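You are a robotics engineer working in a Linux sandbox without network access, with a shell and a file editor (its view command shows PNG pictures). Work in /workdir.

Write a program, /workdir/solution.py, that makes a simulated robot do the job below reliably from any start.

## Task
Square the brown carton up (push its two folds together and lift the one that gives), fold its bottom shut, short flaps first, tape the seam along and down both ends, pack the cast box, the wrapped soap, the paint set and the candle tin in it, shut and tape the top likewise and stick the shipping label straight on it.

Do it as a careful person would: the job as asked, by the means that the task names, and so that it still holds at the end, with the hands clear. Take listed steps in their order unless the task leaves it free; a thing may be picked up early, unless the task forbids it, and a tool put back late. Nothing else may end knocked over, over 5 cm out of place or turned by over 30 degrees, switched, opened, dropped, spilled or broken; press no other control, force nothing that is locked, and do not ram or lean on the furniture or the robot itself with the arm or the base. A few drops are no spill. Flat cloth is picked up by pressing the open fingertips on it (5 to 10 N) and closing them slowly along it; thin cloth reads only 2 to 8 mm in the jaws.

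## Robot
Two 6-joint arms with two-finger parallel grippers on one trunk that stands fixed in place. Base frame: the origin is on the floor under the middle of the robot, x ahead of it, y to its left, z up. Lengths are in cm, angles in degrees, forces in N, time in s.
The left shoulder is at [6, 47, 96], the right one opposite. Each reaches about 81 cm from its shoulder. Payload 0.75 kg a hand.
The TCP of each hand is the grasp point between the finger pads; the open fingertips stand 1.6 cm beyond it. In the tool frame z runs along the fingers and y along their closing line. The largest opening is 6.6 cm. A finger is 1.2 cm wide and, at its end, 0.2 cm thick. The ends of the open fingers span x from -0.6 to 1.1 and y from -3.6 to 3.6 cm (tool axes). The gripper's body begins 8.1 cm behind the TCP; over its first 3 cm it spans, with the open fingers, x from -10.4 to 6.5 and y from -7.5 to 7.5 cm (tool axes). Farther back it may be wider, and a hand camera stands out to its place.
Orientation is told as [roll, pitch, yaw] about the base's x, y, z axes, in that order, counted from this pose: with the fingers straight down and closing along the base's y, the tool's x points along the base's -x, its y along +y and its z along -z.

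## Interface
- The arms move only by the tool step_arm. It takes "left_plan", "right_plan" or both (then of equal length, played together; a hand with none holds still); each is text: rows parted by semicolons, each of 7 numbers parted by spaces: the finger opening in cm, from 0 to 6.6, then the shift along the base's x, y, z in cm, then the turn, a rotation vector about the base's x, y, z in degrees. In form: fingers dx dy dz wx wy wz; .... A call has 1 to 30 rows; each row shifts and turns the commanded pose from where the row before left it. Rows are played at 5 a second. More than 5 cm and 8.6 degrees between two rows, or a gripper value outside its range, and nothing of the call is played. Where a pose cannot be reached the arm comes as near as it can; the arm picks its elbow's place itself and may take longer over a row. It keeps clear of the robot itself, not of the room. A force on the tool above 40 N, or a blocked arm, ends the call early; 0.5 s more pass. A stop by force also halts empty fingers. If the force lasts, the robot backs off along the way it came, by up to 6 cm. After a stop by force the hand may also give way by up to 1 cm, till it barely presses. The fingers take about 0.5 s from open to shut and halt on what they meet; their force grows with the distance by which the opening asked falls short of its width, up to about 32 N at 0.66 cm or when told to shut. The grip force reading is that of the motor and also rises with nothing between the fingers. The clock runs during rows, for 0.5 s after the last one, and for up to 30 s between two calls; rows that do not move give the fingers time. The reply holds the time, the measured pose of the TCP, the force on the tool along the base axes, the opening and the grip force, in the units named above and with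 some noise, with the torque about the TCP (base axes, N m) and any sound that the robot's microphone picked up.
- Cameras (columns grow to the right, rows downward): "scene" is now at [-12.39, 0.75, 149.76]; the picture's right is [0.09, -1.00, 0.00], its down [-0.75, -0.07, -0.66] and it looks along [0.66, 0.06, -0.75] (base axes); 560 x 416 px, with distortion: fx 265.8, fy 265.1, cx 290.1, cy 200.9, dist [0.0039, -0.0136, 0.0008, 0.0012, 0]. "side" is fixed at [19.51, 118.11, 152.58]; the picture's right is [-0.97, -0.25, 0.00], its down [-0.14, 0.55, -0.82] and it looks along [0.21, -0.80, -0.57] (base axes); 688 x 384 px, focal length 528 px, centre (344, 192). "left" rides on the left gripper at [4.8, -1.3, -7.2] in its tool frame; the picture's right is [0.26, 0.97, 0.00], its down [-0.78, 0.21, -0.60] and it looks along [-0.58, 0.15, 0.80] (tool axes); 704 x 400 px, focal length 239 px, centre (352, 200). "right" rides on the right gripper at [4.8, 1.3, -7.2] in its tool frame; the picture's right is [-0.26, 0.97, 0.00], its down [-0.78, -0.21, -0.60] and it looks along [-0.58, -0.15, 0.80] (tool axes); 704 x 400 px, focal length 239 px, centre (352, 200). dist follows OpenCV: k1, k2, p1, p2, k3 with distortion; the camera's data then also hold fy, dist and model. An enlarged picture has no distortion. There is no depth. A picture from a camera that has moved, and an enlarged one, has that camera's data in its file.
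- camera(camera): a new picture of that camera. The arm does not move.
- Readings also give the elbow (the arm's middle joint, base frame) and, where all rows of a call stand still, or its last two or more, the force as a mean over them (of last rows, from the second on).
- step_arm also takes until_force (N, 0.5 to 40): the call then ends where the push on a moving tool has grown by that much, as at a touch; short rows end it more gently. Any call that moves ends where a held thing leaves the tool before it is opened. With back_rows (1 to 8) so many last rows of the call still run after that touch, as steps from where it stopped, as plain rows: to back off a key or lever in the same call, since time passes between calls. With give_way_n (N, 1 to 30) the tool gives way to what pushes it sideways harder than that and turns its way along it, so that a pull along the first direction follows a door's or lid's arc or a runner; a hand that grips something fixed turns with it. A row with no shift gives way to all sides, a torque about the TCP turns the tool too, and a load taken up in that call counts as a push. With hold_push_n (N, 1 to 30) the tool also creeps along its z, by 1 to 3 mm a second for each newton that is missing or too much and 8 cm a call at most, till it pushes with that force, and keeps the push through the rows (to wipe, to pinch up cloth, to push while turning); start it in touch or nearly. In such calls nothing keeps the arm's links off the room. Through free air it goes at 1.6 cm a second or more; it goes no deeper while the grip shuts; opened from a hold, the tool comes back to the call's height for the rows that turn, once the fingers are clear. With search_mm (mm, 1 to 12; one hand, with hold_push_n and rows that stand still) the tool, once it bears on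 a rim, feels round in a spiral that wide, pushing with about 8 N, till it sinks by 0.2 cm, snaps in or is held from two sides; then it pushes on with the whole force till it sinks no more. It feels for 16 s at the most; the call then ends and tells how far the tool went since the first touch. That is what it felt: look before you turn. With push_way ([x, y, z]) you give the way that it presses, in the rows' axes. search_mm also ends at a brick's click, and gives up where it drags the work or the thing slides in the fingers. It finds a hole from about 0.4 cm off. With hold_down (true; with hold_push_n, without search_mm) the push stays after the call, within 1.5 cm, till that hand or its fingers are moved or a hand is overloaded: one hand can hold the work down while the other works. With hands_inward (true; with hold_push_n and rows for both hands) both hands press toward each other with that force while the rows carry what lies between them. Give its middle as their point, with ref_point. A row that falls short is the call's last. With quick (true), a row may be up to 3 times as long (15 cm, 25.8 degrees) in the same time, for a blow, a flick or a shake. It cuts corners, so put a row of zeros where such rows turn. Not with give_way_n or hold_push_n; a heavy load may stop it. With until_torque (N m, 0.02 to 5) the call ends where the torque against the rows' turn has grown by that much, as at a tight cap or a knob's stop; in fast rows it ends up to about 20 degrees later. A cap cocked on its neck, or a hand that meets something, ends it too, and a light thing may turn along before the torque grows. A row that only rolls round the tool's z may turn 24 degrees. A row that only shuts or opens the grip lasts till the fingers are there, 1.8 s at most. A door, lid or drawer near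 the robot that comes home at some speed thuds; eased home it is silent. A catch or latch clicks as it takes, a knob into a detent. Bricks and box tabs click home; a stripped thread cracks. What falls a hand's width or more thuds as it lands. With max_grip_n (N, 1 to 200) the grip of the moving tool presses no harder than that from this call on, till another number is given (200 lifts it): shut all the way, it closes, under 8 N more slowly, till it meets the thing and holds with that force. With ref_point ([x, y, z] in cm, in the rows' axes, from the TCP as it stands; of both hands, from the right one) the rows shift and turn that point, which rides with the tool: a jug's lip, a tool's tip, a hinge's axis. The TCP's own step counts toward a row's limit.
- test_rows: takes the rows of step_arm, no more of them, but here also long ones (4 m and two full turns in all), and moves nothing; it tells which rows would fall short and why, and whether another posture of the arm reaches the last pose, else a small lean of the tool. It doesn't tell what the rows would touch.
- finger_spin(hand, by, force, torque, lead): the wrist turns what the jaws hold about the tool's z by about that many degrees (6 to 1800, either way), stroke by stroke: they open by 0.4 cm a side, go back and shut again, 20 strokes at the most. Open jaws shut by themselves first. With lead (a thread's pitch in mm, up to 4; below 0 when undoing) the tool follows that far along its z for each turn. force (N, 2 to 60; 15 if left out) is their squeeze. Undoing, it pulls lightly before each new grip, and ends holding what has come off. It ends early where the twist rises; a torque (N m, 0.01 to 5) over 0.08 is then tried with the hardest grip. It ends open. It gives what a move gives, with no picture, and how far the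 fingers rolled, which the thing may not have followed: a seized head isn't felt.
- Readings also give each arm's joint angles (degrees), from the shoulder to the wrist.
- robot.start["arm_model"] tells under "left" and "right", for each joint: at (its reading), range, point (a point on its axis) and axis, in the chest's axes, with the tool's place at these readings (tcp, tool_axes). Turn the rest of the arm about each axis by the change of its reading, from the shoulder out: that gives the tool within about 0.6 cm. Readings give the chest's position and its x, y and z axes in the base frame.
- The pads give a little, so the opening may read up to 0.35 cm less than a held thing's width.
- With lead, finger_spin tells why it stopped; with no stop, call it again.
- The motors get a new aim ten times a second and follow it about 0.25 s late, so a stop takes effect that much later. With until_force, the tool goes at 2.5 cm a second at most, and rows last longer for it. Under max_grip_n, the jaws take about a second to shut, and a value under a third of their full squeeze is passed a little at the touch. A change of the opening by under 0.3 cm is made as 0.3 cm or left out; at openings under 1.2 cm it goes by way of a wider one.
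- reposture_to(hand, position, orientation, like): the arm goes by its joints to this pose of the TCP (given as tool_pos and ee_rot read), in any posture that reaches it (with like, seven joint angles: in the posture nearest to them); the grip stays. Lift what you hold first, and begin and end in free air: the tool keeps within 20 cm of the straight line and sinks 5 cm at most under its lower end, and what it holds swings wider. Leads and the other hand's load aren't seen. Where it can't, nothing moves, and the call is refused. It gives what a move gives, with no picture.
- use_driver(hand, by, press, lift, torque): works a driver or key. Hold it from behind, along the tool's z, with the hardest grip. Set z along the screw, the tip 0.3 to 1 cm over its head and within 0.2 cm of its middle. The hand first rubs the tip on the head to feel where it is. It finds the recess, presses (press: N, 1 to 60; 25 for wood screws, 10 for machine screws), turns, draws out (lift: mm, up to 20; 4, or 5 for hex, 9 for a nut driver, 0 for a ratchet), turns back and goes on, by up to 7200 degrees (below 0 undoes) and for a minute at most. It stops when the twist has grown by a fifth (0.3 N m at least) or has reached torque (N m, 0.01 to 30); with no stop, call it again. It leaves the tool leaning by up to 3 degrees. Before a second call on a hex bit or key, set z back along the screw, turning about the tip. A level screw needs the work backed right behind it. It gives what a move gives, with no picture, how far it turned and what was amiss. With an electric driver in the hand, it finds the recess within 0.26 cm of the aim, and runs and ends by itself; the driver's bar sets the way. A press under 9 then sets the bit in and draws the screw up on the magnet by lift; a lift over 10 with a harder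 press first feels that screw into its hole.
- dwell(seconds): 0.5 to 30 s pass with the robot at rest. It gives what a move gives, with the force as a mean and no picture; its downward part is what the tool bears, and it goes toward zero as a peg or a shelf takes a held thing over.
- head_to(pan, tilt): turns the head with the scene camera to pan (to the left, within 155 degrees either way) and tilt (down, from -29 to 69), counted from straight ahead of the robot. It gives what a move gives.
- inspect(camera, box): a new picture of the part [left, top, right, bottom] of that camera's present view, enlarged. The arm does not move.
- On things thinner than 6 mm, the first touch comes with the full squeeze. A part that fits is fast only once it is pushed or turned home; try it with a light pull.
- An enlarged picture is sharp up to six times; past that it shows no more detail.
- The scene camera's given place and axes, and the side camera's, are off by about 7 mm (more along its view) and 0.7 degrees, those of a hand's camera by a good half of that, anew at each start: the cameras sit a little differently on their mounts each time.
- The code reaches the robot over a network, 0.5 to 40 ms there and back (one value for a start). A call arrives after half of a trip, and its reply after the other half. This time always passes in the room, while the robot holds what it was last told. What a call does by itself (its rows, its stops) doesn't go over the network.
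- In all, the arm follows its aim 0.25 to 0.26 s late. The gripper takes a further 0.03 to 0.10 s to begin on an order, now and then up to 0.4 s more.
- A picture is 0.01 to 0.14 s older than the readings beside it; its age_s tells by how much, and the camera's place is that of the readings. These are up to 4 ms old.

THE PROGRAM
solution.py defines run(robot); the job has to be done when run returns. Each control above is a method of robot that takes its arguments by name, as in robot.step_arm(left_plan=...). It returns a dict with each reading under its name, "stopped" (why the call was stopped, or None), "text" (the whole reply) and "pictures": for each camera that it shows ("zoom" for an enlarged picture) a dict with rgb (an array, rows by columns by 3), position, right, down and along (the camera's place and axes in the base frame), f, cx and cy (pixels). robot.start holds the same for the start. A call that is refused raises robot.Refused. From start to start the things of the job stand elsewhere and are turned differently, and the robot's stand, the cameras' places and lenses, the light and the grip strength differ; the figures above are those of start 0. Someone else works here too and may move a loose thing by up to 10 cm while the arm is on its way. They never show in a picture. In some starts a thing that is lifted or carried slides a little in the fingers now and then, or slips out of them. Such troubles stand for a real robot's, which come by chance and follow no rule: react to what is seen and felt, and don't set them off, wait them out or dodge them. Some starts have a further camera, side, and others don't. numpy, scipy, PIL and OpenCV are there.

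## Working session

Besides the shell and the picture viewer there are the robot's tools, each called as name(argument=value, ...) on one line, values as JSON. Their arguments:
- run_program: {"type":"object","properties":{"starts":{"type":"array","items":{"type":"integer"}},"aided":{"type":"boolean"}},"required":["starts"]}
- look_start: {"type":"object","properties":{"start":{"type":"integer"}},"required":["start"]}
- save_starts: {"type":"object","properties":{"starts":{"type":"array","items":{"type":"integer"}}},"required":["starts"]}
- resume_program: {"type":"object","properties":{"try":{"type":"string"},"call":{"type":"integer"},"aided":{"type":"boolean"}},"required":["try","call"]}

Start 0 reads:
clock: 0.0
left_tool_pos: [34.97, 36.25, 107.73]
left_ee_rot: [0.0, 0.4, -0.1]
left_force: [0.1, 0.6, -0.6]
left_torque: [0.01, -0.01, 0.01]
left_width: 6.6
left_gripper_force: 0.1
left_joint angles: [20.3, -9.2, 0.0, 97.0, 0.1, 92.6, 20.2]
left_elbow: [6.99, 46.6, 126.61]
right_tool_pos: [28.84, 1.52, 94.75]
right_ee_rot: [-0.9, 0.4, 0.1]
right_force: [0.3, 0.4, 0.2]
right_torque: [0.04, -0.03, -0.01]
right_width: 6.6
right_gripper_force: 0.0
right_joint angles: [64.8, 40.3, 0.0, 50.2, 0.0, 90.5, 64.7]
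right_elbow: [16.19, -25.32, 115.01]
chest position: [-0.0, -0.01, 95.99]
chest axes: [[1.0, -0.0002, 0.0], [0.0002, 1.0, 0.0], [0.0, 0.0, 1.0]]
head pan, tilt: [5.2, 48.8]
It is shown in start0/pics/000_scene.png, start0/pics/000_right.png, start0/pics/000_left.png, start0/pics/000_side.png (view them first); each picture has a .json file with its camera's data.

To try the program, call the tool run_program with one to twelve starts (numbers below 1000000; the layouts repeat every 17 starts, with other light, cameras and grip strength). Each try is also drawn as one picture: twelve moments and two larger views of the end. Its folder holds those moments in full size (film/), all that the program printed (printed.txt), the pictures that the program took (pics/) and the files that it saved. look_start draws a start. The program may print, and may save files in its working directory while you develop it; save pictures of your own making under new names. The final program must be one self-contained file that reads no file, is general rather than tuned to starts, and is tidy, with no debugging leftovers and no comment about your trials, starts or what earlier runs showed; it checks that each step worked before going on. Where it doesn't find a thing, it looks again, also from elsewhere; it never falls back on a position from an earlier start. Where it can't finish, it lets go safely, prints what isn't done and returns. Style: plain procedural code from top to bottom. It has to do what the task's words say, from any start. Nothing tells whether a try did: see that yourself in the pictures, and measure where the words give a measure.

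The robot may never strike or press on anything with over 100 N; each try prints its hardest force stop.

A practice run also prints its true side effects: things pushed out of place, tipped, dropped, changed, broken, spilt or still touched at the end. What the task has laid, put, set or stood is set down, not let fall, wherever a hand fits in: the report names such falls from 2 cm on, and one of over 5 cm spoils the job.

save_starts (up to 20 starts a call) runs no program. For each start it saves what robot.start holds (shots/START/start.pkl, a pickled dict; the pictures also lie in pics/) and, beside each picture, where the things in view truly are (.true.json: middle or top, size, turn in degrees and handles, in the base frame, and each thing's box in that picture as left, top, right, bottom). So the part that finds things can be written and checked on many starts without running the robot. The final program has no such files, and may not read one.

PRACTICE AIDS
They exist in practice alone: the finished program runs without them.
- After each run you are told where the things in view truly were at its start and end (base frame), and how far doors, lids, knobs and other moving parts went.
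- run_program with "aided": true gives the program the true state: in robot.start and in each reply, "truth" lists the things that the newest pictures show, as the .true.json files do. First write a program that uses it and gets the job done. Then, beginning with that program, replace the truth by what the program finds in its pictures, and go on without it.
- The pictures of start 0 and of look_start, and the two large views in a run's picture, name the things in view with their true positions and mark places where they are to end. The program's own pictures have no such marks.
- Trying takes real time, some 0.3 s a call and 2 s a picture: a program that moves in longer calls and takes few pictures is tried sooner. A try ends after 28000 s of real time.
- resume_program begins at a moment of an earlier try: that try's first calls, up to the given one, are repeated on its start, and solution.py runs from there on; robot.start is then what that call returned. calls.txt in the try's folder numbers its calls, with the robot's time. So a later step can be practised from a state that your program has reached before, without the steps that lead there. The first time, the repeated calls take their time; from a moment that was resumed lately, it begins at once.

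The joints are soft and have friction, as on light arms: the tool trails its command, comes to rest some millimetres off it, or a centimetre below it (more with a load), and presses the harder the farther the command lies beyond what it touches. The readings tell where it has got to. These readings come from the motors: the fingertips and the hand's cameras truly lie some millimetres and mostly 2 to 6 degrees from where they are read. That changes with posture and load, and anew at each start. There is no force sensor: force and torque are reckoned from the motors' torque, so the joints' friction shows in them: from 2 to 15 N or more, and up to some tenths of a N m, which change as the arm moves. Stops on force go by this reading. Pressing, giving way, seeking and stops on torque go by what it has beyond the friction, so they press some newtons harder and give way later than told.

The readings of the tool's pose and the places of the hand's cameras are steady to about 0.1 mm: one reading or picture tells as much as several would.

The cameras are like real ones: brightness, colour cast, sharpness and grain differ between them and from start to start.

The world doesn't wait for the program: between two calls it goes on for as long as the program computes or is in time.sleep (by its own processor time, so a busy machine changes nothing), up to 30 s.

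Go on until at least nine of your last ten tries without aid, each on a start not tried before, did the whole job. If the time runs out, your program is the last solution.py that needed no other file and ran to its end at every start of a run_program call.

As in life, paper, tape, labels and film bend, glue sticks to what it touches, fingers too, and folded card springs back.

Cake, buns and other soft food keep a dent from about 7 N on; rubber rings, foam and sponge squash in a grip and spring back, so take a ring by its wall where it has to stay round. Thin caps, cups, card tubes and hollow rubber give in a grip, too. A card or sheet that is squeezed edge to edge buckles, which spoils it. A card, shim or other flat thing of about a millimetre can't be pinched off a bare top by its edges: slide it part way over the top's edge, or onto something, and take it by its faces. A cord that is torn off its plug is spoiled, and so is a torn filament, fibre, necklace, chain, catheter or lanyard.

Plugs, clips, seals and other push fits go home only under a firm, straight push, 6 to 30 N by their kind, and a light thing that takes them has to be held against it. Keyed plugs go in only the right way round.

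```bash
cd /workdir; ls -laR . | head -100; nproc; free -g; python3 -V; pip list 2>/dev/null
```

```text
.:
total 16
drwxr-xr-x  4 agent agent 4096 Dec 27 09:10 .
drwxr-xr-x 22 root  root  4096 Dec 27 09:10 ..
drwxr-xr-x  2 agent agent 4096 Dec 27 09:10 pics
drwxr-xr-x  3 agent agent 4096 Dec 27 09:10 start0

./pics:
total 8
drwxr-xr-x 2 agent agent 4096 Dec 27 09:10 .
drwxr-xr-x 4 agent agent 4096 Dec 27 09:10 ..

./start0:
total 12
drwxr-xr-x 3 agent agent 4096 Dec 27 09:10 .
drwxr-xr-x 4 agent agent 4096 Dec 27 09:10 ..
drwxr-xr-x 2 agent agent 4096 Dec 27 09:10 pics

./start0/pics:
total 1476
drwxr-xr-x 2 agent agent   4096 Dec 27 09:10 .
drwxr-xr-x 3 agent agent   4096 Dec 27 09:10 ..
-rw-r--r-- 1 agent agent    193 Jan  1  1970 000_left.json
-rw-r--r-- 1 agent agent 385350 Jan  1  1970 000_left.png
-rw-r--r-- 1 agent agent    195 Jan  1  1970 000_right.json
-rw-r--r-- 1 agent agent 345325 Jan  1  1970 000_right.png
-rw-r--r-- 1 agent agent    271 Jan  1  1970 000_scene.json
-rw-r--r-- 1 agent agent 318965 Jan  1  1970 000_scene.png
-rw-r--r-- 1 agent agent    197 Jan  1  1970 000_side.json
-rw-r--r-- 1 agent agent 427107 Jan  1  1970 000_side.png
2
               total        used        free      shared  buff/cache   available
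Mem:               3           0           3           0           0           3
Swap:              0           0           0
Python 3.13.15
```

View /workdir/start0/pics/000_scene.png

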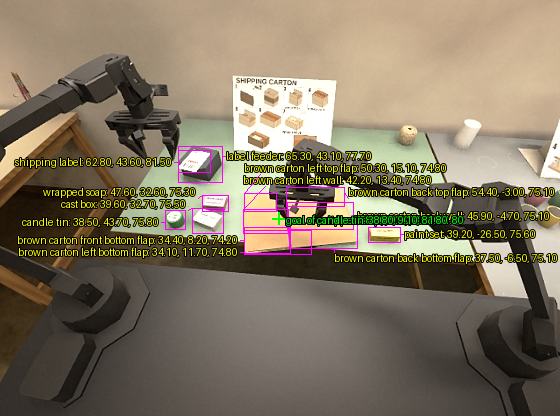

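View /workdir/start0/pics/000_right.png

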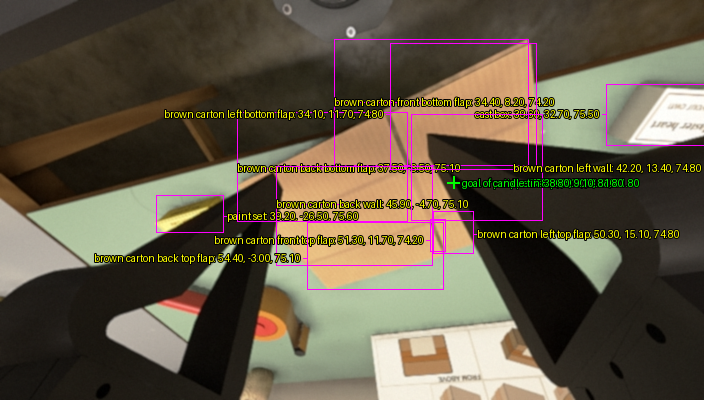

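View /workdir/start0/pics/000_left.png

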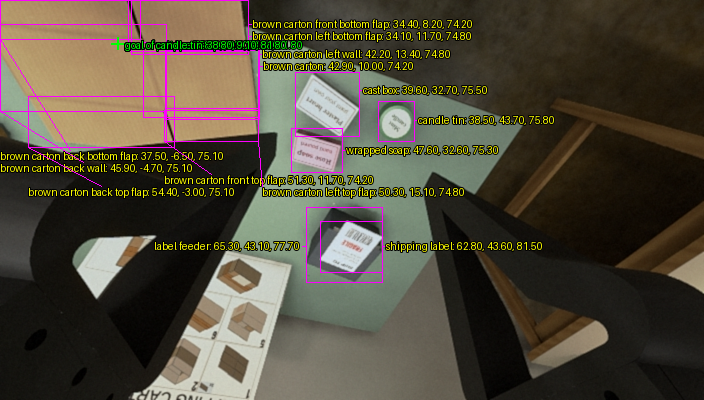

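View /workdir/start0/pics/000_side.png

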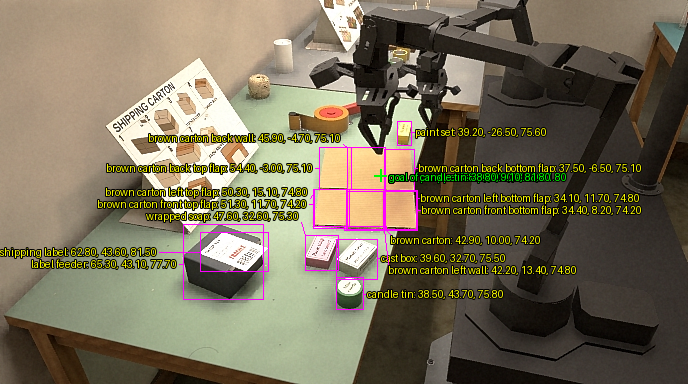

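save_starts(starts=[0,1,2,3,4,5,6,7,8,9,10,11,12,13,14,15,16])

```text
shots/0: start.pkl, pics/000_scene.true.json, pics/000_right.true.json, pics/000_left.true.json, pics/000_side.true.json
shots/1: start.pkl, pics/000_scene.true.json, pics/000_right.true.json, pics/000_left.true.json, pics/000_side.true.json
shots/2: start.pkl, pics/000_scene.true.json, pics/000_right.true.json, pics/000_left.true.json, pics/000_side.true.json
shots/3: start.pkl, pics/000_scene.true.json, pics/000_right.true.json, pics/000_left.true.json, pics/000_side.true.json
shots/4: start.pkl, pics/000_scene.true.json, pics/000_right.true.json, pics/000_left.true.json, pics/000_side.true.json
shots/5: start.pkl, pics/000_scene.true.json, pics/000_right.true.json, pics/000_left.true.json, pics/000_side.true.json
shots/6: start.pkl, pics/000_scene.true.json, pics/000_right.true.json, pics/000_left.true.json, pics/000_side.true.json
shots/7: start.pkl, pics/000_scene.true.json, pics/000_right.true.json, pics/000_left.true.json, pics/000_side.true.json
shots/8: start.pkl, pics/000_scene.true.json, pics/000_right.true.json, pics/000_left.true.json, pics/000_side.true.json
shots/9: start.pkl, pics/000_scene.true.json, pics/000_right.true.json, pics/000_left.true.json, pics/000_side.true.json
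shots/10: start.pkl, pics/000_scene.true.json, pics/000_right.true.json, pics/000_left.true.json, pics/000_side.true.json
shots/11: start.pkl, pics/000_scene.true.json, pics/000_right.true.json, pics/000_left.true.json, pics/000_side.true.json
shots/12: start.pkl, pics/000_scene.true.json, pics/000_right.true.json, pics/000_left.true.json, pics/000_side.true.json
shots/13: start.pkl, pics/000_scene.true.json, pics/000_right.true.json, pics/000_left.true.json, pics/000_side.true.json
shots/14: start.pkl, pics/000_scene.true.json, pics/000_right.true.json, pics/000_left.true.json, pics/000_side.true.json
shots/15: start.pkl, pics/000_scene.true.json, pics/000_right.true.json, pics/000_left.true.json, pics/000_side.true.json
shots/16: start.pkl, pics/000_scene.true.json, pics/000_right.true.json, pics/000_left.true.json, pics/000_side.true.json
```

```bash
cd /workdir; cat start0/pics/*.json; python3 -c "
import numpy, scipy, PIL, cv2; print(numpy.__version__, scipy.__version__, PIL.__version__, cv2.__version__)
import importlib
for m in ['matplotlib','mujoco','torch','sklearn','skimage','numba']:
    try:
        importlib.import_module(m); print(m,'ok')
    except Exception as e: print(m,'no')
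"; which gcc g++ cc; df -h /workdir
```

```text
{"position": [30.22, 34.94, 115.05], "right": [-0.2549, 0.967, 0.0021], "down": [0.78, 0.2043, 0.5916], "along": [0.5716, 0.1524, -0.8062], "f": 238.8, "cx": 352.0, "cy": 200.0, "age_s": 0.044}{"position": [23.98, 2.9, 102.03], "right": [0.2543, 0.967, -0.0165], "down": [0.7794, -0.1948, 0.5955], "along": [0.5725, -0.1642, -0.8032], "f": 238.8, "cx": 352.0, "cy": 200.0, "age_s": 0.032}{"position": [-12.39, 0.75, 149.76], "right": [0.0898, -0.996, 0.0], "down": [-0.749, -0.0676, -0.6591], "along": [0.6565, 0.0592, -0.752], "f": 265.8, "cx": 290.1, "cy": 200.9, "fy": 265.1, "dist": [0.0039, -0.0136, 0.0008, 0.0012, 0], "model": "radial", "age_s": 0.028}{"position": [19.51, 118.11, 152.58], "right": [-0.967, -0.2549, 0.0], "down": [-0.1441, 0.5467, -0.8248], "along": [0.2103, -0.7976, -0.5654], "f": 527.5, "cx": 344.0, "cy": 192.0, "age_s": 0.083}2.3.5 1.16.1 12.3.0 4.12.0
matplotlib no
mujoco ok
torch no
sklearn no
skimage no
numba no
Filesystem      Size  Used Avail Use% Mounted on
/dev/vda        252G  1.4G   80G   2% /which: no gcc in (/usr/local/sbin:/usr/local/bin:/usr/sbin:/usr/bin:/sbin:/bin)
which: no g++ in (/usr/local/sbin:/usr/local/bin:/usr/sbin:/usr/bin:/sbin:/bin)
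which: no cc in (/usr/local/sbin:/usr/local/bin:/usr/sbin:/usr/bin:/sbin:/bin)
```

```bash
cd /workdir; ls -R shots/0; python3 -c "
import pickle, json
s=pickle.load(open('shots/0/start.pkl','rb'))
for k,v in s.items():
    if k=='pictures':
        for c,p in v.items():
            print(c,{a:(b.shape if a=='rgb' else b) for a,b in p.items()})
    else: print(k,':',v)
"; cat shots/0/pics/000_side.true.json
```

```text
shots/0:
pics
start.pkl

shots/0/pics:
000_left.json
000_left.png
000_left.true.json
000_right.json
000_right.png
000_right.true.json
000_scene.json
000_scene.png
000_scene.true.json
000_side.json
000_side.png
000_side.true.json
stopped : None
text : clock: 0.0
left_tool_pos: [34.97, 36.25, 107.73]
left_ee_rot: [0.0, 0.4, -0.1]
left_force: [0.1, 0.6, -0.6]
left_torque: [0.01, -0.01, 0.01]
left_width: 6.6
left_gripper_force: 0.1
left_joint angles: [20.3, -9.2, 0.0, 97.0, 0.1, 92.6, 20.2]
left_elbow: [6.99, 46.6, 126.61]
right_tool_pos: [28.84, 1.52, 94.75]
right_ee_rot: [-0.9, 0.4, 0.1]
right_force: [0.3, 0.4, 0.2]
right_torque: [0.04, -0.03, -0.01]
right_width: 6.6
right_gripper_force: 0.0
right_joint angles: [64.8, 40.3, 0.0, 50.2, 0.0, 90.5, 64.7]
right_elbow: [16.19, -25.32, 115.01]
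chest position: [-0.0, -0.01, 95.99]
chest axes: [[1.0, -0.0002, 0.0], [0.0002, 1.0, 0.0], [0.0, 0.0, 1.0]]
head pan, tilt: [5.2, 48.8]
clock : 0.0
left_tool_pos : [34.97, 36.25, 107.73]
left_ee_rot : [0.0, 0.4, -0.1]
left_force : [0.1, 0.6, -0.6]
left_torque : [0.01, -0.01, 0.01]
left_width : 6.6
left_gripper_force : 0.1
left_joint angles : [20.3, -9.2, 0.0, 97.0, 0.1, 92.6, 20.2]
left_elbow : [6.99, 46.6, 126.61]
right_tool_pos : [28.84, 1.52, 94.75]
right_ee_rot : [-0.9, 0.4, 0.1]
right_force : [0.3, 0.4, 0.2]
right_torque : [0.04, -0.03, -0.01]
right_width : 6.6
right_gripper_force : 0.0
right_joint angles : [64.8, 40.3, 0.0, 50.2, 0.0, 90.5, 64.7]
right_elbow : [16.19, -25.32, 115.01]
chest position : [-0.0, -0.01, 95.99]
chest axes : [[1.0, -0.0002, 0.0], [0.0002, 1.0, 0.0], [0.0, 0.0, 1.0]]
head pan, tilt : [5.2, 48.8]
scene {'position': array([-12.39,   0.75, 149.76]), 'right': array([ 0.0898, -0.996 ,  0.    ]), 'down': array([-0.749 , -0.0676, -0.6591]), 'along': array([ 0.6565,  0.0592, -0.752 ]), 'f': 265.8, 'cx': 290.1, 'cy': 200.9, 'fy': 265.1, 'dist': array([ 0.0039, -0.0136,  0.0008,  0.0012,  0.    ]), 'model': 'radial', 'age_s': 0.028, 'rgb': (416, 560, 3)}
right {'position': array([ 23.98,   2.9 , 102.03]), 'right': array([ 0.2543,  0.967 , -0.0165]), 'down': array([ 0.7794, -0.1948,  0.5955]), 'along': array([ 0.5725, -0.1642, -0.8032]), 'f': 238.8, 'cx': 352.0, 'cy': 200.0, 'age_s': 0.032, 'rgb': (400, 704, 3)}
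left {'position': array([ 30.22,  34.94, 115.05]), 'right': array([-0.2549,  0.967 ,  0.0021]), 'down': array([0.78  , 0.2043, 0.5916]), 'along': array([ 0.5716,  0.1524, -0.8062]), 'f': 238.8, 'cx': 352.0, 'cy': 200.0, 'age_s': 0.044, 'rgb': (400, 704, 3)}
side {'position': array([ 19.51, 118.11, 152.58]), 'right': array([-0.967 , -0.2549,  0.    ]), 'down': array([-0.1441,  0.5467, -0.8248]), 'along': array([ 0.2103, -0.7976, -0.5654]), 'f': 527.5, 'cx': 344.0, 'cy': 192.0, 'age_s': 0.083, 'rgb': (384, 688, 3)}
arm_model : {'left': {'at': [20.28, -9.21, 0.0, 97.04, 0.13, 92.63, 20.16], 'range': [[-175.0, 175.0], [-104.0, 70.0], [0.0, 0.0], [2.0, 178.0], [-175.0, 175.0], [-105.0, 126.0], [-175.0, 175.0]], 'point': [[6.0, 47.0, -4.8], [6.0, 47.0, 0.0], [6.0, 47.0, 0.0], [7.01, 46.63, 30.57], [25.76, 39.7, 31.32], [35.13, 36.24, 31.7], [35.04, 36.25, 21.23]], 'axis': [[0.0, 0.0, -1.0], [0.3466, 0.938, 0.0], [0.0, 0.0, 0.0], [0.3466, 0.938, 0.0], [-0.9374, 0.3463, -0.0378], [0.3466, 0.938, -0.0022], [0.0084, -0.0008, 1.0]], 'slides': [False, False, False, False, False, False, False], 'tcp': [34.97, 36.25, 11.73], 'tool_axes': [[-1.0, 0.0013, 0.0076], [0.0013, 1.0, 0.0008], [-0.0076, 0.0008, -1.0]]}, 'right': {'at': [64.79, 40.34, 0.0, 50.18, 0.01, 90.46, 64.65], 'range': [[-175.0, 175.0], [-104.0, 70.0], [0.0, 0.0], [2.0, 178.0], [-175.0, 175.0], [-105.0, 126.0], [-175.0, 175.0]], 'point': [[6.0, -47.0, -4.8], [6.0, -47.0, 0.0], [6.0, -47.0, 0.0], [16.21, -25.32, 19.01], [24.73, -7.23, 18.83], [28.99, 1.82, 18.74], [28.91, 1.66, 8.26]], 'axis': [[0.0, 0.0, 1.0], [-0.9047, 0.426, 0.0], [0.0, 0.0, 0.0], [-0.9047, 0.426, 0.0], [0.426, 0.9047, -0.0091], [-0.9047, 0.426, 0.0002], [-0.0075, -0.0154, -0.9999]], 'slides': [False, False, False, False, False, False, False], 'tcp': [28.84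, 1.51, -1.24], 'tool_axes': [[-1.0, -0.0015, 0.0067], [-0.0016, 0.9999, -0.0154], [-0.0067, -0.0154, -0.9999]]}}
{"time_s": 0.0, "things": [{"name": "brown carton", "centre": [42.9, 10.0, 74.2], "size": [22.0, 9.6, 0.4], "yaw": -78.0, "tilt": 0, "foot_top_z": [74.0, 74.3], "box": [344, 226, 386, 230]}, {"name": "cast box", "centre": [39.6, 32.7, 75.5], "size": [8.4, 5.4, 3.0], "yaw": -108.0, "tilt": 0, "foot_top_z": [74.0, 77.0], "box": [336, 239, 377, 279]}, {"name": "brown carton inside", "top": [38.8, 9.1, 81.8], "size": [20.8, 13.8], "yaw": -78.0}, {"name": "wrapped soap", "centre": [47.6, 32.6, 75.3], "size": [7.8, 5.2, 2.6], "yaw": -90.0, "tilt": 0, "foot_top_z": [74.0, 76.6], "box": [305, 235, 338, 270]}, {"name": "paint set", "centre": [39.2, -26.5, 75.6], "size": [9.2, 3.4, 3.2], "yaw": -86.0, "tilt": 0, "foot_top_z": [74.0, 77.2], "box": [397, 121, 411, 145]}, {"name": "candle tin", "centre": [38.5, 43.7, 75.8], "size": [5.4, 5.4, 3.7], "yaw": -109.0, "tilt": 0, "foot_top_z": [74.0, 77.7], "box": [336, 277, 363, 309]}, {"name": "shipping label", "centre": [62.8, 43.6, 81.5], "size": [7.6, 11.4, 0.0], "yaw": -102.0, "tilt": 0, "foot_top_z": [81.4, 81.6], "box": [200, 232, 268, 271]}, {"name": "brown carton front bottom flap", "centre": [34.4, 8.2, 74.2], "handles": [[30.8, 11.1, 74.2]], "moves": "turns", "axis": [-0.2, 0.98, 0.0], "pivot": [38.2, 9.0, 74.2], "now": 0.0, "shut_open": [90.0, 0.0], "box": [385, 190, 417, 230]}, {"name": "brown carton back bottom flap", "centre": [37.5, -6.5, 75.1], "handles": [[35.3, -10.6, 75.1]], "moves": "turns", "axis": [0.2, -0.98, 0.0], "pivot": [41.2, -5.7, 75.1], "now": 0.0, "shut_open": [90.0, 0.0], "box": [384, 149, 414, 191]}, {"name": "brown carton left bottom flap", "centre": [34.1, 11.7, 74.8], "handles": [[31.7, 8.8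, 74.9]], "moves": "turns", "axis": [0.2, -0.98, 0.03], "pivot": [37.8, 12.5, 74.8], "now": 0.0, "shut_open": [90.0, 0.0], "box": [383, 191, 416, 229]}, {"name": "brown carton back wall", "centre": [45.9, -4.7, 75.1], "moves": "turns", "axis": [-0.98, -0.2, 0.0], "pivot": [48.2, -15.5, 74.9], "now": 178.0, "shut_open": [90.0, 0.0], "box": [347, 147, 385, 191]}, {"name": "brown carton left wall", "centre": [42.2, 13.4, 74.8], "moves": "turns", "axis": [-0.98, -0.2, 0.0], "pivot": [43.7, 6.0, 74.9], "now": 2.0, "shut_open": [90.0, 0.0], "box": [346, 189, 384, 229]}, {"name": "brown carton front top flap", "centre": [51.3, 11.7, 74.2], "handles": [[54.3, 12.3, 74.2]], "moves": "turns", "axis": [0.2, -0.98, 0.0], "pivot": [47.6, 10.9, 74.2], "now": 0.0, "shut_open": [90.0, 0.0], "box": [313, 189, 347, 228]}, {"name": "brown carton back top flap", "centre": [54.4, -3.0, 75.1], "handles": [[57.3, -2.4, 75.1]], "moves": "turns", "axis": [-0.2, 0.98, 0.0], "pivot": [50.7, -3.7, 75.1], "now": 0.0, "shut_open": [90.0, 0.0], "box": [319, 147, 351, 189]}, {"name": "brown carton left top flap", "centre": [50.3, 15.1, 74.8], "handles": [[53.2, 15.7, 74.8]], "moves": "turns", "axis": [-0.2, 0.98, -0.03], "pivot": [46.5, 14.3, 74.8], "now": 0.0, "shut_open": [90.0, 0.0], "box": [314, 189, 349, 226]}, {"name": "label feeder", "centre": [65.3, 43.1, 77.7], "size": [12.0, 11.8, 7.5], "yaw": -102.0, "tilt": 0, "foot_top_z": [74.0, 81.5], "box": [183, 224, 263, 299]}]}
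```

```bash
cd /workdir; cat > /tmp/sum.py <<'E'
import pickle, json, glob
for i in range(17):
    s=pickle.load(open(f'shots/{i}/start.pkl','rb'))
    T={}
    for f in glob.glob(f'shots/{i}/pics/*.true.json'):
        for t in json.load(open(f))['things']: T[t['name']]=t
    print('=====',i,list(s['pictures']), s['left_tool_pos'], s['right_tool_pos'], s['chest position'], s['head pan, tilt'], s['pictures']['scene']['position'])
    for n,t in T.items():
        if 'size' in t: print('   ',n,t.get('centre',t.get('top')),t['size'],t['yaw'],t.get('foot_top_z'))
    print('   ',[n for n,t in T.items() if 'size' not in t])
E
python3 /tmp/sum.py
```

```text
===== 0 ['scene', 'right', 'left', 'side'] [34.97, 36.25, 107.73] [28.84, 1.52, 94.75] [-0.0, -0.01, 95.99] [5.2, 48.8] [-12.39   0.75 149.76]
    brown carton [42.9, 10.0, 74.2] [22.0, 9.6, 0.4] -78.0 [74.0, 74.3]
    cast box [39.6, 32.7, 75.5] [8.4, 5.4, 3.0] -108.0 [74.0, 77.0]
    brown carton inside [38.8, 9.1, 81.8] [20.8, 13.8] -78.0 None
    wrapped soap [47.6, 32.6, 75.3] [7.8, 5.2, 2.6] -90.0 [74.0, 76.6]
    paint set [39.2, -26.5, 75.6] [9.2, 3.4, 3.2] -86.0 [74.0, 77.2]
    candle tin [38.5, 43.7, 75.8] [5.4, 5.4, 3.7] -109.0 [74.0, 77.7]
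    shipping label [62.8, 43.6, 81.5] [7.6, 11.4, 0.0] -102.0 [81.4, 81.6]
    label feeder [65.3, 43.1, 77.7] [12.0, 11.8, 7.5] -102.0 [74.0, 81.5]
    ['brown carton front bottom flap', 'brown carton back bottom flap', 'brown carton left bottom flap', 'brown carton back wall', 'brown carton left wall', 'brown carton front top flap', 'brown carton back top flap', 'brown carton left top flap']
===== 1 ['scene', 'right', 'left', 'side'] [34.37, 8.47, 97.09] [45.06, -32.54, 99.22] [0.01, -0.01, 95.99] [-10.9, 56.4] [-13.31  -1.42 148.71]
    brown carton [32.7, -12.4, 74.2] [22.0, 9.6, 0.4] -61.0 [74.0, 74.3]
    cast box [27.0, 10.8, 75.5] [8.4, 5.4, 3.0] -88.0 [74.0, 77.0]
    brown carton inside [29.1, -14.4, 81.8] [20.8, 13.8] -61.0 None
    wrapped soap [37.3, 16.9, 75.3] [7.8, 5.2, 2.6] 11.0 [74.0, 76.6]
    paint set [26.4, -44.4, 75.6] [9.2, 3.4, 3.2] -85.0 [74.0, 77.2]
    candle tin [26.5, 32.8, 75.8] [5.4, 5.4, 3.7] 105.0 [74.0, 77.7]
    shipping label [53.3, 16.7, 81.5] [7.6, 11.4, 0.0] -76.0 [81.4, 81.6]
    red tape gun [48.2, -49.1, 76.9] [30.7, 12.5, 5.8] 18.0 [74.0, 79.8]
    ['brown carton right wall', 'brown carton back wall', 'brown carton right top flap', 'brown carton left top flap', 'brown carton back top flap', 'brown carton right bottom flap', 'brown carton back bottom flap', 'brown carton left wall']
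===== 2 ['scene', 'right', 'left', 'side'] [37.37, 32.8, 107.31] [28.76, -3.65, 104.34] [-0.01, 0.0, 95.99] [3.7, 51.3] [-12.62   0.53 149.41]
    brown carton [36.4, 4.0, 74.2] [22.0, 9.6, 0.4] -102.0 [74.0, 74.3]
    cast box [34.3, 25.6, 75.5] [8.4, 5.4, 3.0] 50.0 [74.0, 77.0]
    brown carton inside [32.3, 4.8, 81.8] [20.8, 13.8] -102.0 None
    wrapped soap [29.3, 37.9, 75.3] [7.8, 5.2, 2.6] -9.0 [74.0, 76.6]
    paint set [22.9, -32.3, 75.6] [9.2, 3.4, 3.2] -76.0 [74.0, 77.2]
    candle tin [47.3, 42.6, 75.8] [5.4, 5.4, 3.7] 169.0 [74.0, 77.7]
    shipping label [51.3, 21.5, 81.5] [7.6, 11.4, 0.0] -95.0 [81.4, 81.6]
    ['brown carton back bottom flap', 'brown carton back wall', 'brown carton front bottom flap', 'brown carton right bottom flap', 'brown carton left bottom flap', 'brown carton right wall', 'brown carton left wall', 'brown carton back top flap', 'brown carton right top flap']
===== 3 ['scene', 'right', 'left', 'side'] [33.98, 9.98, 104.76] [40.39, -27.32, 106.27] [-0.02, -0.02, 96.0] [7.8, 67.7] [-14.72   0.82 147.36]
    brown carton [39.5, -15.3, 74.2] [22.0, 9.6, 0.4] -64.0 [74.0, 74.3]
    cast box [30.8, 26.5, 75.5] [8.4, 5.4, 3.0] 46.0 [74.0, 77.0]
    brown carton inside [35.7, -17.2, 81.8] [20.8, 13.8] -64.0 None
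    wrapped soap [28.6, 10.8, 75.3] [7.8, 5.2, 2.6] -73.0 [74.0, 76.6]
    paint set [23.4, -33.4, 75.6] [9.2, 3.4, 3.2] -103.0 [74.0, 77.2]
    candle tin [41.3, 27.5, 75.8] [5.4, 5.4, 3.7] -148.0 [74.0, 77.7]
    shipping label [40.7, 11.0, 81.5] [7.6, 11.4, 0.0] -126.0 [81.4, 81.6]
    label feeder [42.8, 9.5, 77.7] [12.0, 11.8, 7.5] -126.0 [74.0, 81.5]
    ['brown carton back wall', 'brown carton back bottom flap', 'brown carton back top flap', 'brown carton front bottom flap', 'brown carton left wall', 'brown carton left bottom flap', 'brown carton front top flap', 'brown carton left top flap']
===== 4 ['scene', 'right', 'left', 'side'] [42.21, 39.78, 97.61] [35.05, -4.65, 97.68] [-0.01, 0.01, 96.01] [-0.3, 51.8] [-1.218e+01 -5.000e-02  1.487e+02]
    brown carton [40.8, 7.9, 74.2] [22.0, 9.6, 0.4] -90.0 [74.0, 74.3]
    cast box [24.0, 23.3, 75.5] [8.4, 5.4, 3.0] 106.0 [74.0, 77.0]
    brown carton inside [36.6, 7.9, 81.8] [20.8, 13.8] -90.0 None
    wrapped soap [35.8, 27.4, 75.3] [7.8, 5.2, 2.6] 7.0 [74.0, 76.6]
    paint set [23.6, -24.6, 75.6] [9.2, 3.4, 3.2] -79.0 [74.0, 77.2]
    candle tin [38.9, 36.7, 75.8] [5.4, 5.4, 3.7] 101.0 [74.0, 77.7]
    shipping label [52.5, 25.0, 81.5] [7.6, 11.4, 0.0] -91.0 [81.4, 81.6]
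    label feeder [55.1, 25.0, 77.7] [12.0, 11.8, 7.5] -91.0 [74.0, 81.5]
    ['brown carton back bottom flap', 'brown carton back wall', 'brown carton front bottom flap', 'brown carton back top flap', 'brown carton left bottom flap', 'brown carton left wall', 'brown carton front top flap', 'brown carton left top flap']
===== 5 ['scene', 'right', 'left', 'side'] [42.2, 28.4, 99.48] [34.53, -7.68, 98.91] [0.0, -0.01, 95.99] [1.6, 54.2] [-12.93   0.22 149.  ]
    cast box [25.5, 17.5, 75.5] [8.4, 5.4, 3.0] -88.0 [74.0, 77.0]
    brown carton inside [31.3, -2.5, 81.8] [20.8, 13.8] -90.0 None
    wrapped soap [36.0, 25.9, 75.3] [7.8, 5.2, 2.6] 129.0 [74.0, 76.6]
    paint set [24.5, -37.0, 75.6] [9.2, 3.4, 3.2] -88.0 [74.0, 77.2]
    candle tin [30.4, 36.7, 75.8] [5.4, 5.4, 3.7] 179.0 [74.0, 77.7]
    shipping label [47.5, 23.0, 81.5] [7.6, 11.4, 0.0] -90.0 [81.4, 81.6]
    label feeder [50.1, 23.0, 77.7] [12.0, 11.8, 7.5] -90.0 [74.0, 81.5]
    ['brown carton left wall', 'brown carton back wall', 'brown carton front bottom flap', 'brown carton left bottom flap', 'brown carton back bottom flap', 'brown carton front top flap', 'brown carton left top flap', 'brown carton back top flap', 'brown carton right wall']
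===== 6 ['scene', 'right', 'left', 'side'] [35.68, 21.89, 102.43] [34.2, -9.29, 100.9] [-0.0, -0.0, 96.0] [8.0, 62.3] [-14.     0.94 147.97]
    brown carton [35.5, -2.5, 74.2] [22.0, 9.6, 0.4] -90.0 [74.0, 74.3]
    cast box [30.8, 13.7, 75.5] [8.4, 5.4, 3.0] 31.0 [74.0, 77.0]
    brown carton inside [31.3, -2.5, 81.8] [20.8, 13.8] -90.0 None
    wrapped soap [27.8, 37.5, 75.3] [7.8, 5.2, 2.6] 164.0 [74.0, 76.6]
    paint set [24.5, -37.0, 75.6] [9.2, 3.4, 3.2] -88.0 [74.0, 77.2]
    candle tin [42.7, 35.5, 75.8] [5.4, 5.4, 3.7] -21.0 [74.0, 77.7]
    shipping label [47.5, 23.0, 81.5] [7.6, 11.4, 0.0] -90.0 [81.4, 81.6]
    label feeder [50.1, 23.0, 77.7] [12.0, 11.8, 7.5] -90.0 [74.0, 81.5]
    ['brown carton back wall', 'brown carton back bottom flap', 'brown carton left wall', 'brown carton front bottom flap', 'brown carton back top flap', 'brown carton left bottom flap', 'brown carton front top flap', 'brown carton left top flap']
===== 7 ['scene', 'right', 'left', 'side'] [36.42, 20.56, 99.86] [38.24, -16.9, 98.58] [0.0, -0.01, 96.0] [-15.2, 64.0] [-14.38  -1.72 147.77]
    brown carton [31.8, -5.5, 74.2] [22.0, 9.6, 0.4] -94.0 [74.0, 74.3]
    cast box [25.9, 20.0, 75.5] [8.4, 5.4, 3.0] -113.0 [74.0, 77.0]
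    brown carton inside [27.6, -5.2, 81.8] [20.8, 13.8] -94.0 None
    wrapped soap [37.6, 21.9, 75.3] [7.8, 5.2, 2.6] 90.0 [74.0, 76.6]
    paint set [29.0, -36.6, 75.6] [9.2, 3.4, 3.2] -65.0 [74.0, 77.2]
    candle tin [28.1, 34.4, 75.8] [5.4, 5.4, 3.7] 0.0 [74.0, 77.7]
    shipping label [51.4, 22.2, 81.5] [7.6, 11.4, 0.0] -62.0 [81.4, 81.6]
    label feeder [53.7, 23.5, 77.7] [12.0, 11.8, 7.5] -62.0 [74.0, 81.5]
    red tape gun [53.3, -45.9, 76.9] [30.7, 12.5, 5.8] 14.0 [74.0, 79.8]
    ['brown carton back top flap', 'brown carton back wall', 'brown carton front top flap', 'brown carton left top flap', 'brown carton left wall', 'brown carton back bottom flap', 'brown carton left bottom flap']
===== 8 ['scene', 'right', 'left', 'side'] [31.29, 16.61, 105.11] [32.91, -13.08, 102.62] [0.01, -0.0, 95.98] [-8.3, 47.8] [-12.34  -1.22 149.91]
    brown carton [36.1, -4.5, 74.2] [22.0, 9.6, 0.4] -97.0 [74.0, 74.3]
    cast box [26.2, 30.7, 75.5] [8.4, 5.4, 3.0] 5.0 [74.0, 77.0]
    brown carton inside [31.9, -3.9, 81.8] [20.8, 13.8] -97.0 None
    wrapped soap [27.6, 15.6, 75.3] [7.8, 5.2, 2.6] 50.0 [74.0, 76.6]
    paint set [25.7, -41.7, 75.6] [9.2, 3.4, 3.2] -109.0 [74.0, 77.2]
    candle tin [48.7, 37.8, 75.8] [5.4, 5.4, 3.7] 21.0 [74.0, 77.7]
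    shipping label [49.4, 21.4, 81.5] [7.6, 11.4, 0.0] -120.0 [81.4, 81.6]
    label feeder [51.6, 20.1, 77.7] [12.0, 11.8, 7.5] -120.0 [74.0, 81.5]
    ['brown carton back wall', 'brown carton back bottom flap', 'brown carton back top flap', 'brown carton left wall', 'brown carton front bottom flap', 'brown carton left bottom flap', 'brown carton front top flap', 'brown carton left top flap']
===== 9 ['scene', 'right', 'left', 'side'] [39.47, 27.8, 106.64] [34.18, -9.27, 102.86] [-0.01, -0.01, 96.0] [-1.1, 64.7] [-1.4250e+01 -1.2000e-01  1.4769e+02]
    brown carton [32.2, -0.5, 74.2] [22.0, 9.6, 0.4] -78.0 [74.0, 74.3]
    cast box [23.1, 18.2, 75.5] [8.4, 5.4, 3.0] -88.0 [74.0, 77.0]
    brown carton inside [28.1, -1.4, 81.8] [20.8, 13.8] -78.0 None
    wrapped soap [42.0, 16.7, 75.3] [7.8, 5.2, 2.6] 92.0 [74.0, 76.6]
    paint set [23.8, -37.0, 75.6] [9.2, 3.4, 3.2] -84.0 [74.0, 77.2]
    candle tin [28.8, 30.3, 75.8] [5.4, 5.4, 3.7] 69.0 [74.0, 77.7]
    shipping label [53.0, 25.3, 81.5] [7.6, 11.4, 0.0] -118.0 [81.4, 81.6]
    label feeder [55.3, 24.1, 77.7] [12.0, 11.8, 7.5] -118.0 [74.0, 81.5]
    ['brown carton back wall', 'brown carton back bottom flap', 'brown carton back top flap', 'brown carton left wall', 'brown carton front bottom flap', 'brown carton front top flap', 'brown carton left bottom flap', 'brown carton left top flap']
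===== 10 ['scene', 'right', 'left', 'side'] [28.85, 3.43, 105.58] [39.57, -30.92, 102.13] [0.0, 0.0, 96.01] [-14.3, 64.9] [-14.48  -1.59 147.67]
    brown carton [29.0, -16.5, 74.2] [22.0, 9.6, 0.4] -68.0 [74.0, 74.3]
    cast box [30.4, 16.9, 75.5] [8.4, 5.4, 3.0] -149.0 [74.0, 77.0]
    brown carton inside [25.1, -18.1, 81.8] [20.8, 13.8] -68.0 None
    wrapped soap [34.8, 6.1, 75.3] [7.8, 5.2, 2.6] 45.0 [74.0, 76.6]
    paint set [22.0, -46.4, 75.6] [9.2, 3.4, 3.2] -85.0 [74.0, 77.2]
    candle tin [38.5, 31.1, 75.8] [5.4, 5.4, 3.7] 73.0 [74.0, 77.7]
    shipping label [49.3, 10.4, 81.5] [7.6, 11.4, 0.0] -72.0 [81.4, 81.6]
    ['brown carton back top flap', 'brown carton back wall', 'brown carton right wall', 'brown carton back bottom flap', 'brown carton right bottom flap', 'brown carton front top flap', 'brown carton left top flap', 'brown carton left wall', 'brown carton front bottom flap']
===== 11 ['scene', 'right', 'left', 'side'] [36.51, 39.9, 103.53] [29.01, -0.14, 105.34] [0.0, -0.01, 96.0] [7.2, 55.4] [-13.13   0.96 148.84]
    brown carton [36.7, 6.3, 74.2] [22.0, 9.6, 0.4] -86.0 [74.0, 74.3]
    cast box [25.5, 25.1, 75.5] [8.4, 5.4, 3.0] -113.0 [74.0, 77.0]
    brown carton inside [32.5, 6.0, 81.8] [20.8, 13.8] -86.0 None
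    wrapped soap [35.7, 46.4, 75.3] [7.8, 5.2, 2.6] -97.0 [74.0, 76.6]
    paint set [23.5, -31.2, 75.6] [9.2, 3.4, 3.2] -77.0 [74.0, 77.2]
    candle tin [42.9, 34.3, 75.8] [5.4, 5.4, 3.7] 36.0 [74.0, 77.7]
    shipping label [55.2, 29.6, 81.5] [7.6, 11.4, 0.0] -72.0 [81.4, 81.6]
    label feeder [57.6, 30.4, 77.7] [12.0, 11.8, 7.5] -72.0 [74.0, 81.5]
    ['brown carton back bottom flap', 'brown carton front bottom flap', 'brown carton left bottom flap', 'brown carton back wall', 'brown carton left wall', 'brown carton right bottom flap', 'brown carton right wall', 'brown carton left top flap']
===== 12 ['scene', 'right', 'left', 'side'] [32.15, 14.95, 104.95] [33.07, -12.6, 100.08] [0.01, -0.0, 96.0] [-0.7, 48.2] [-1.2290e+01 -1.0000e-01  1.4985e+02]
    brown carton [35.4, -4.7, 74.2] [22.0, 9.6, 0.4] -70.0 [74.0, 74.3]
    cast box [30.7, 17.3, 75.5] [8.4, 5.4, 3.0] 102.0 [74.0, 77.0]
    brown carton inside [31.4, -6.2, 81.8] [20.8, 13.8] -70.0 None
    wrapped soap [39.7, 15.3, 75.3] [7.8, 5.2, 2.6] -71.0 [74.0, 76.6]
    paint set [27.2, -38.6, 75.6] [9.2, 3.4, 3.2] -92.0 [74.0, 77.2]
    candle tin [54.2, 14.5, 75.8] [5.4, 5.4, 3.7] -126.0 [74.0, 77.7]
    shipping label [37.6, 32.4, 81.5] [7.6, 11.4, 0.0] -91.0 [81.4, 81.6]
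    label feeder [40.2, 32.3, 77.7] [12.0, 11.8, 7.5] -91.0 [74.0, 81.5]
    ['brown carton back bottom flap', 'brown carton back wall', 'brown carton front bottom flap', 'brown carton left bottom flap', 'brown carton left wall', 'brown carton back top flap', 'brown carton front top flap', 'brown carton left top flap']
===== 13 ['scene', 'right', 'left', 'side'] [34.74, 23.29, 107.23] [33.59, -11.23, 100.02] [-0.01, -0.0, 96.02] [-0.4, 51.5] [-1.2630e+01 -5.0000e-02  1.4938e+02]
    brown carton [35.5, -2.5, 74.2] [22.0, 9.6, 0.4] -90.0 [74.0, 74.3]
    cast box [29.9, 22.9, 75.5] [8.4, 5.4, 3.0] 5.0 [74.0, 77.0]
    brown carton inside [31.3, -2.5, 81.8] [20.8, 13.8] -90.0 None
    wrapped soap [34.5, 34.6, 75.3] [7.8, 5.2, 2.6] -89.0 [74.0, 76.6]
    paint set [24.5, -37.0, 75.6] [9.2, 3.4, 3.2] -88.0 [74.0, 77.2]
    candle tin [45.2, 33.5, 75.8] [5.4, 5.4, 3.7] -12.0 [74.0, 77.7]
    shipping label [47.5, 23.0, 81.5] [7.6, 11.4, 0.0] -90.0 [81.4, 81.6]
    label feeder [50.1, 23.0, 77.7] [12.0, 11.8, 7.5] -90.0 [74.0, 81.5]
    ['brown carton back wall', 'brown carton back bottom flap', 'brown carton front bottom flap', 'brown carton left wall', 'brown carton back top flap', 'brown carton left bottom flap', 'brown carton front top flap', 'brown carton left top flap']
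===== 14 ['scene', 'right', 'left', 'side'] [46.75, 29.92, 97.53] [28.54, -5.16, 103.07] [0.01, -0.02, 96.0] [-5.5, 47.4] [-12.25  -0.8  149.97]
    brown carton [31.1, 1.4, 74.2] [22.0, 9.6, 0.4] -89.0 [74.0, 74.3]
    cast box [39.6, 28.5, 75.5] [8.4, 5.4, 3.0] 8.0 [74.0, 77.0]
    brown carton inside [26.9, 1.4, 81.8] [20.8, 13.8] -89.0 None
    wrapped soap [36.6, 18.1, 75.3] [7.8, 5.2, 2.6] -6.0 [74.0, 76.6]
    paint set [22.7, -34.1, 75.6] [9.2, 3.4, 3.2] -77.0 [74.0, 77.2]
    candle tin [26.5, 24.0, 75.8] [5.4, 5.4, 3.7] -77.0 [74.0, 77.7]
    shipping label [52.4, 29.4, 81.5] [7.6, 11.4, 0.0] -103.0 [81.4, 81.6]
    label feeder [54.9, 28.8, 77.7] [12.0, 11.8, 7.5] -103.0 [74.0, 81.5]
    ['brown carton back wall', 'brown carton back bottom flap', 'brown carton left wall', 'brown carton front bottom flap', 'brown carton left bottom flap', 'brown carton back top flap', 'brown carton front top flap', 'brown carton left top flap']
===== 15 ['scene', 'right', 'left', 'side'] [35.15, 3.91, 97.01] [35.37, -29.43, 104.06] [0.0, -0.01, 96.01] [-13.4, 58.1] [-13.59  -1.7  148.48]
    brown carton [35.5, -12.5, 74.2] [22.0, 9.6, 0.4] -90.0 [74.0, 74.3]
    cast box [25.5, 7.5, 75.5] [8.4, 5.4, 3.0] -88.0 [74.0, 77.0]
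    brown carton inside [31.3, -12.5, 81.8] [20.8, 13.8] -90.0 None
    wrapped soap [37.5, 7.0, 75.3] [7.8, 5.2, 2.6] 151.0 [74.0, 76.6]
    paint set [24.5, -47.0, 75.6] [9.2, 3.4, 3.2] -88.0 [74.0, 77.2]
    candle tin [36.1, 21.9, 75.8] [5.4, 5.4, 3.7] 41.0 [74.0, 77.7]
    shipping label [47.5, 13.0, 81.5] [7.6, 11.4, 0.0] -90.0 [81.4, 81.6]
    label feeder [50.1, 13.0, 77.7] [12.0, 11.8, 7.5] -90.0 [74.0, 81.5]
    ['brown carton left wall', 'brown carton left bottom flap', 'brown carton left top flap', 'brown carton back wall', 'brown carton front bottom flap', 'brown carton front top flap', 'brown carton back bottom flap', 'brown carton back top flap']
===== 16 ['scene', 'right', 'left', 'side'] [34.53, 23.48, 107.18] [28.85, -2.57, 101.14] [-0.01, -0.0, 95.99] [12.4, 46.3] [-12.31   1.85 150.14]
    brown carton [35.8, 2.5, 74.2] [22.0, 9.6, 0.4] -64.0 [74.0, 74.3]
    cast box [29.8, 22.7, 75.5] [8.4, 5.4, 3.0] 0.0 [74.0, 77.0]
    brown carton inside [32.1, 0.6, 81.8] [20.8, 13.8] -64.0 None
    wrapped soap [40.3, 26.5, 75.3] [7.8, 5.2, 2.6] -84.0 [74.0, 76.6]
    paint set [26.2, -32.1, 75.6] [9.2, 3.4, 3.2] -53.0 [74.0, 77.2]
    candle tin [39.8, 48.3, 75.8] [5.4, 5.4, 3.7] -37.0 [74.0, 77.7]
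    shipping label [51.2, 25.9, 81.5] [7.6, 11.4, 0.0] -107.0 [81.4, 81.6]
    ['brown carton left bottom flap', 'brown carton front bottom flap', 'brown carton left wall', 'brown carton back bottom flap', 'brown carton back wall', 'brown carton right bottom flap', 'brown carton left top flap', 'brown carton front top flap', 'brown carton back top flap']
```

```bash
cd /workdir; mkdir -p v; python3 -c "
import cv2, numpy as np
ims=[cv2.imread(f'shots/{i}/pics/000_scene.png') for i in range(17)]
print([i.shape for i in ims])
ims=[cv2.resize(i,(560,416)) for i in ims]
for k,im in enumerate(ims): cv2.putText(im,str(k),(10,30),0,1,(0,0,255),2)
ims.append(ims[0]*0)
cv2.imwrite('v/a.png',np.vstack([np.hstack(ims[r*3:r*3+3]) for r in range(3)]))
cv2.imwrite('v/b.png',np.vstack([np.hstack(ims[9+r*3:9+r*3+3]) for r in range(3)]))
"
```

```text
[(416, 560, 3), (416, 560, 3), (416, 560, 3), (416, 560, 3), (416, 560, 3), (416, 560, 3), (416, 560, 3), (416, 560, 3), (416, 560, 3), (416, 560, 3), (416, 560, 3), (416, 560, 3), (416, 560, 3), (416, 560, 3), (416, 560, 3), (416, 560, 3), (416, 560, 3)]
```

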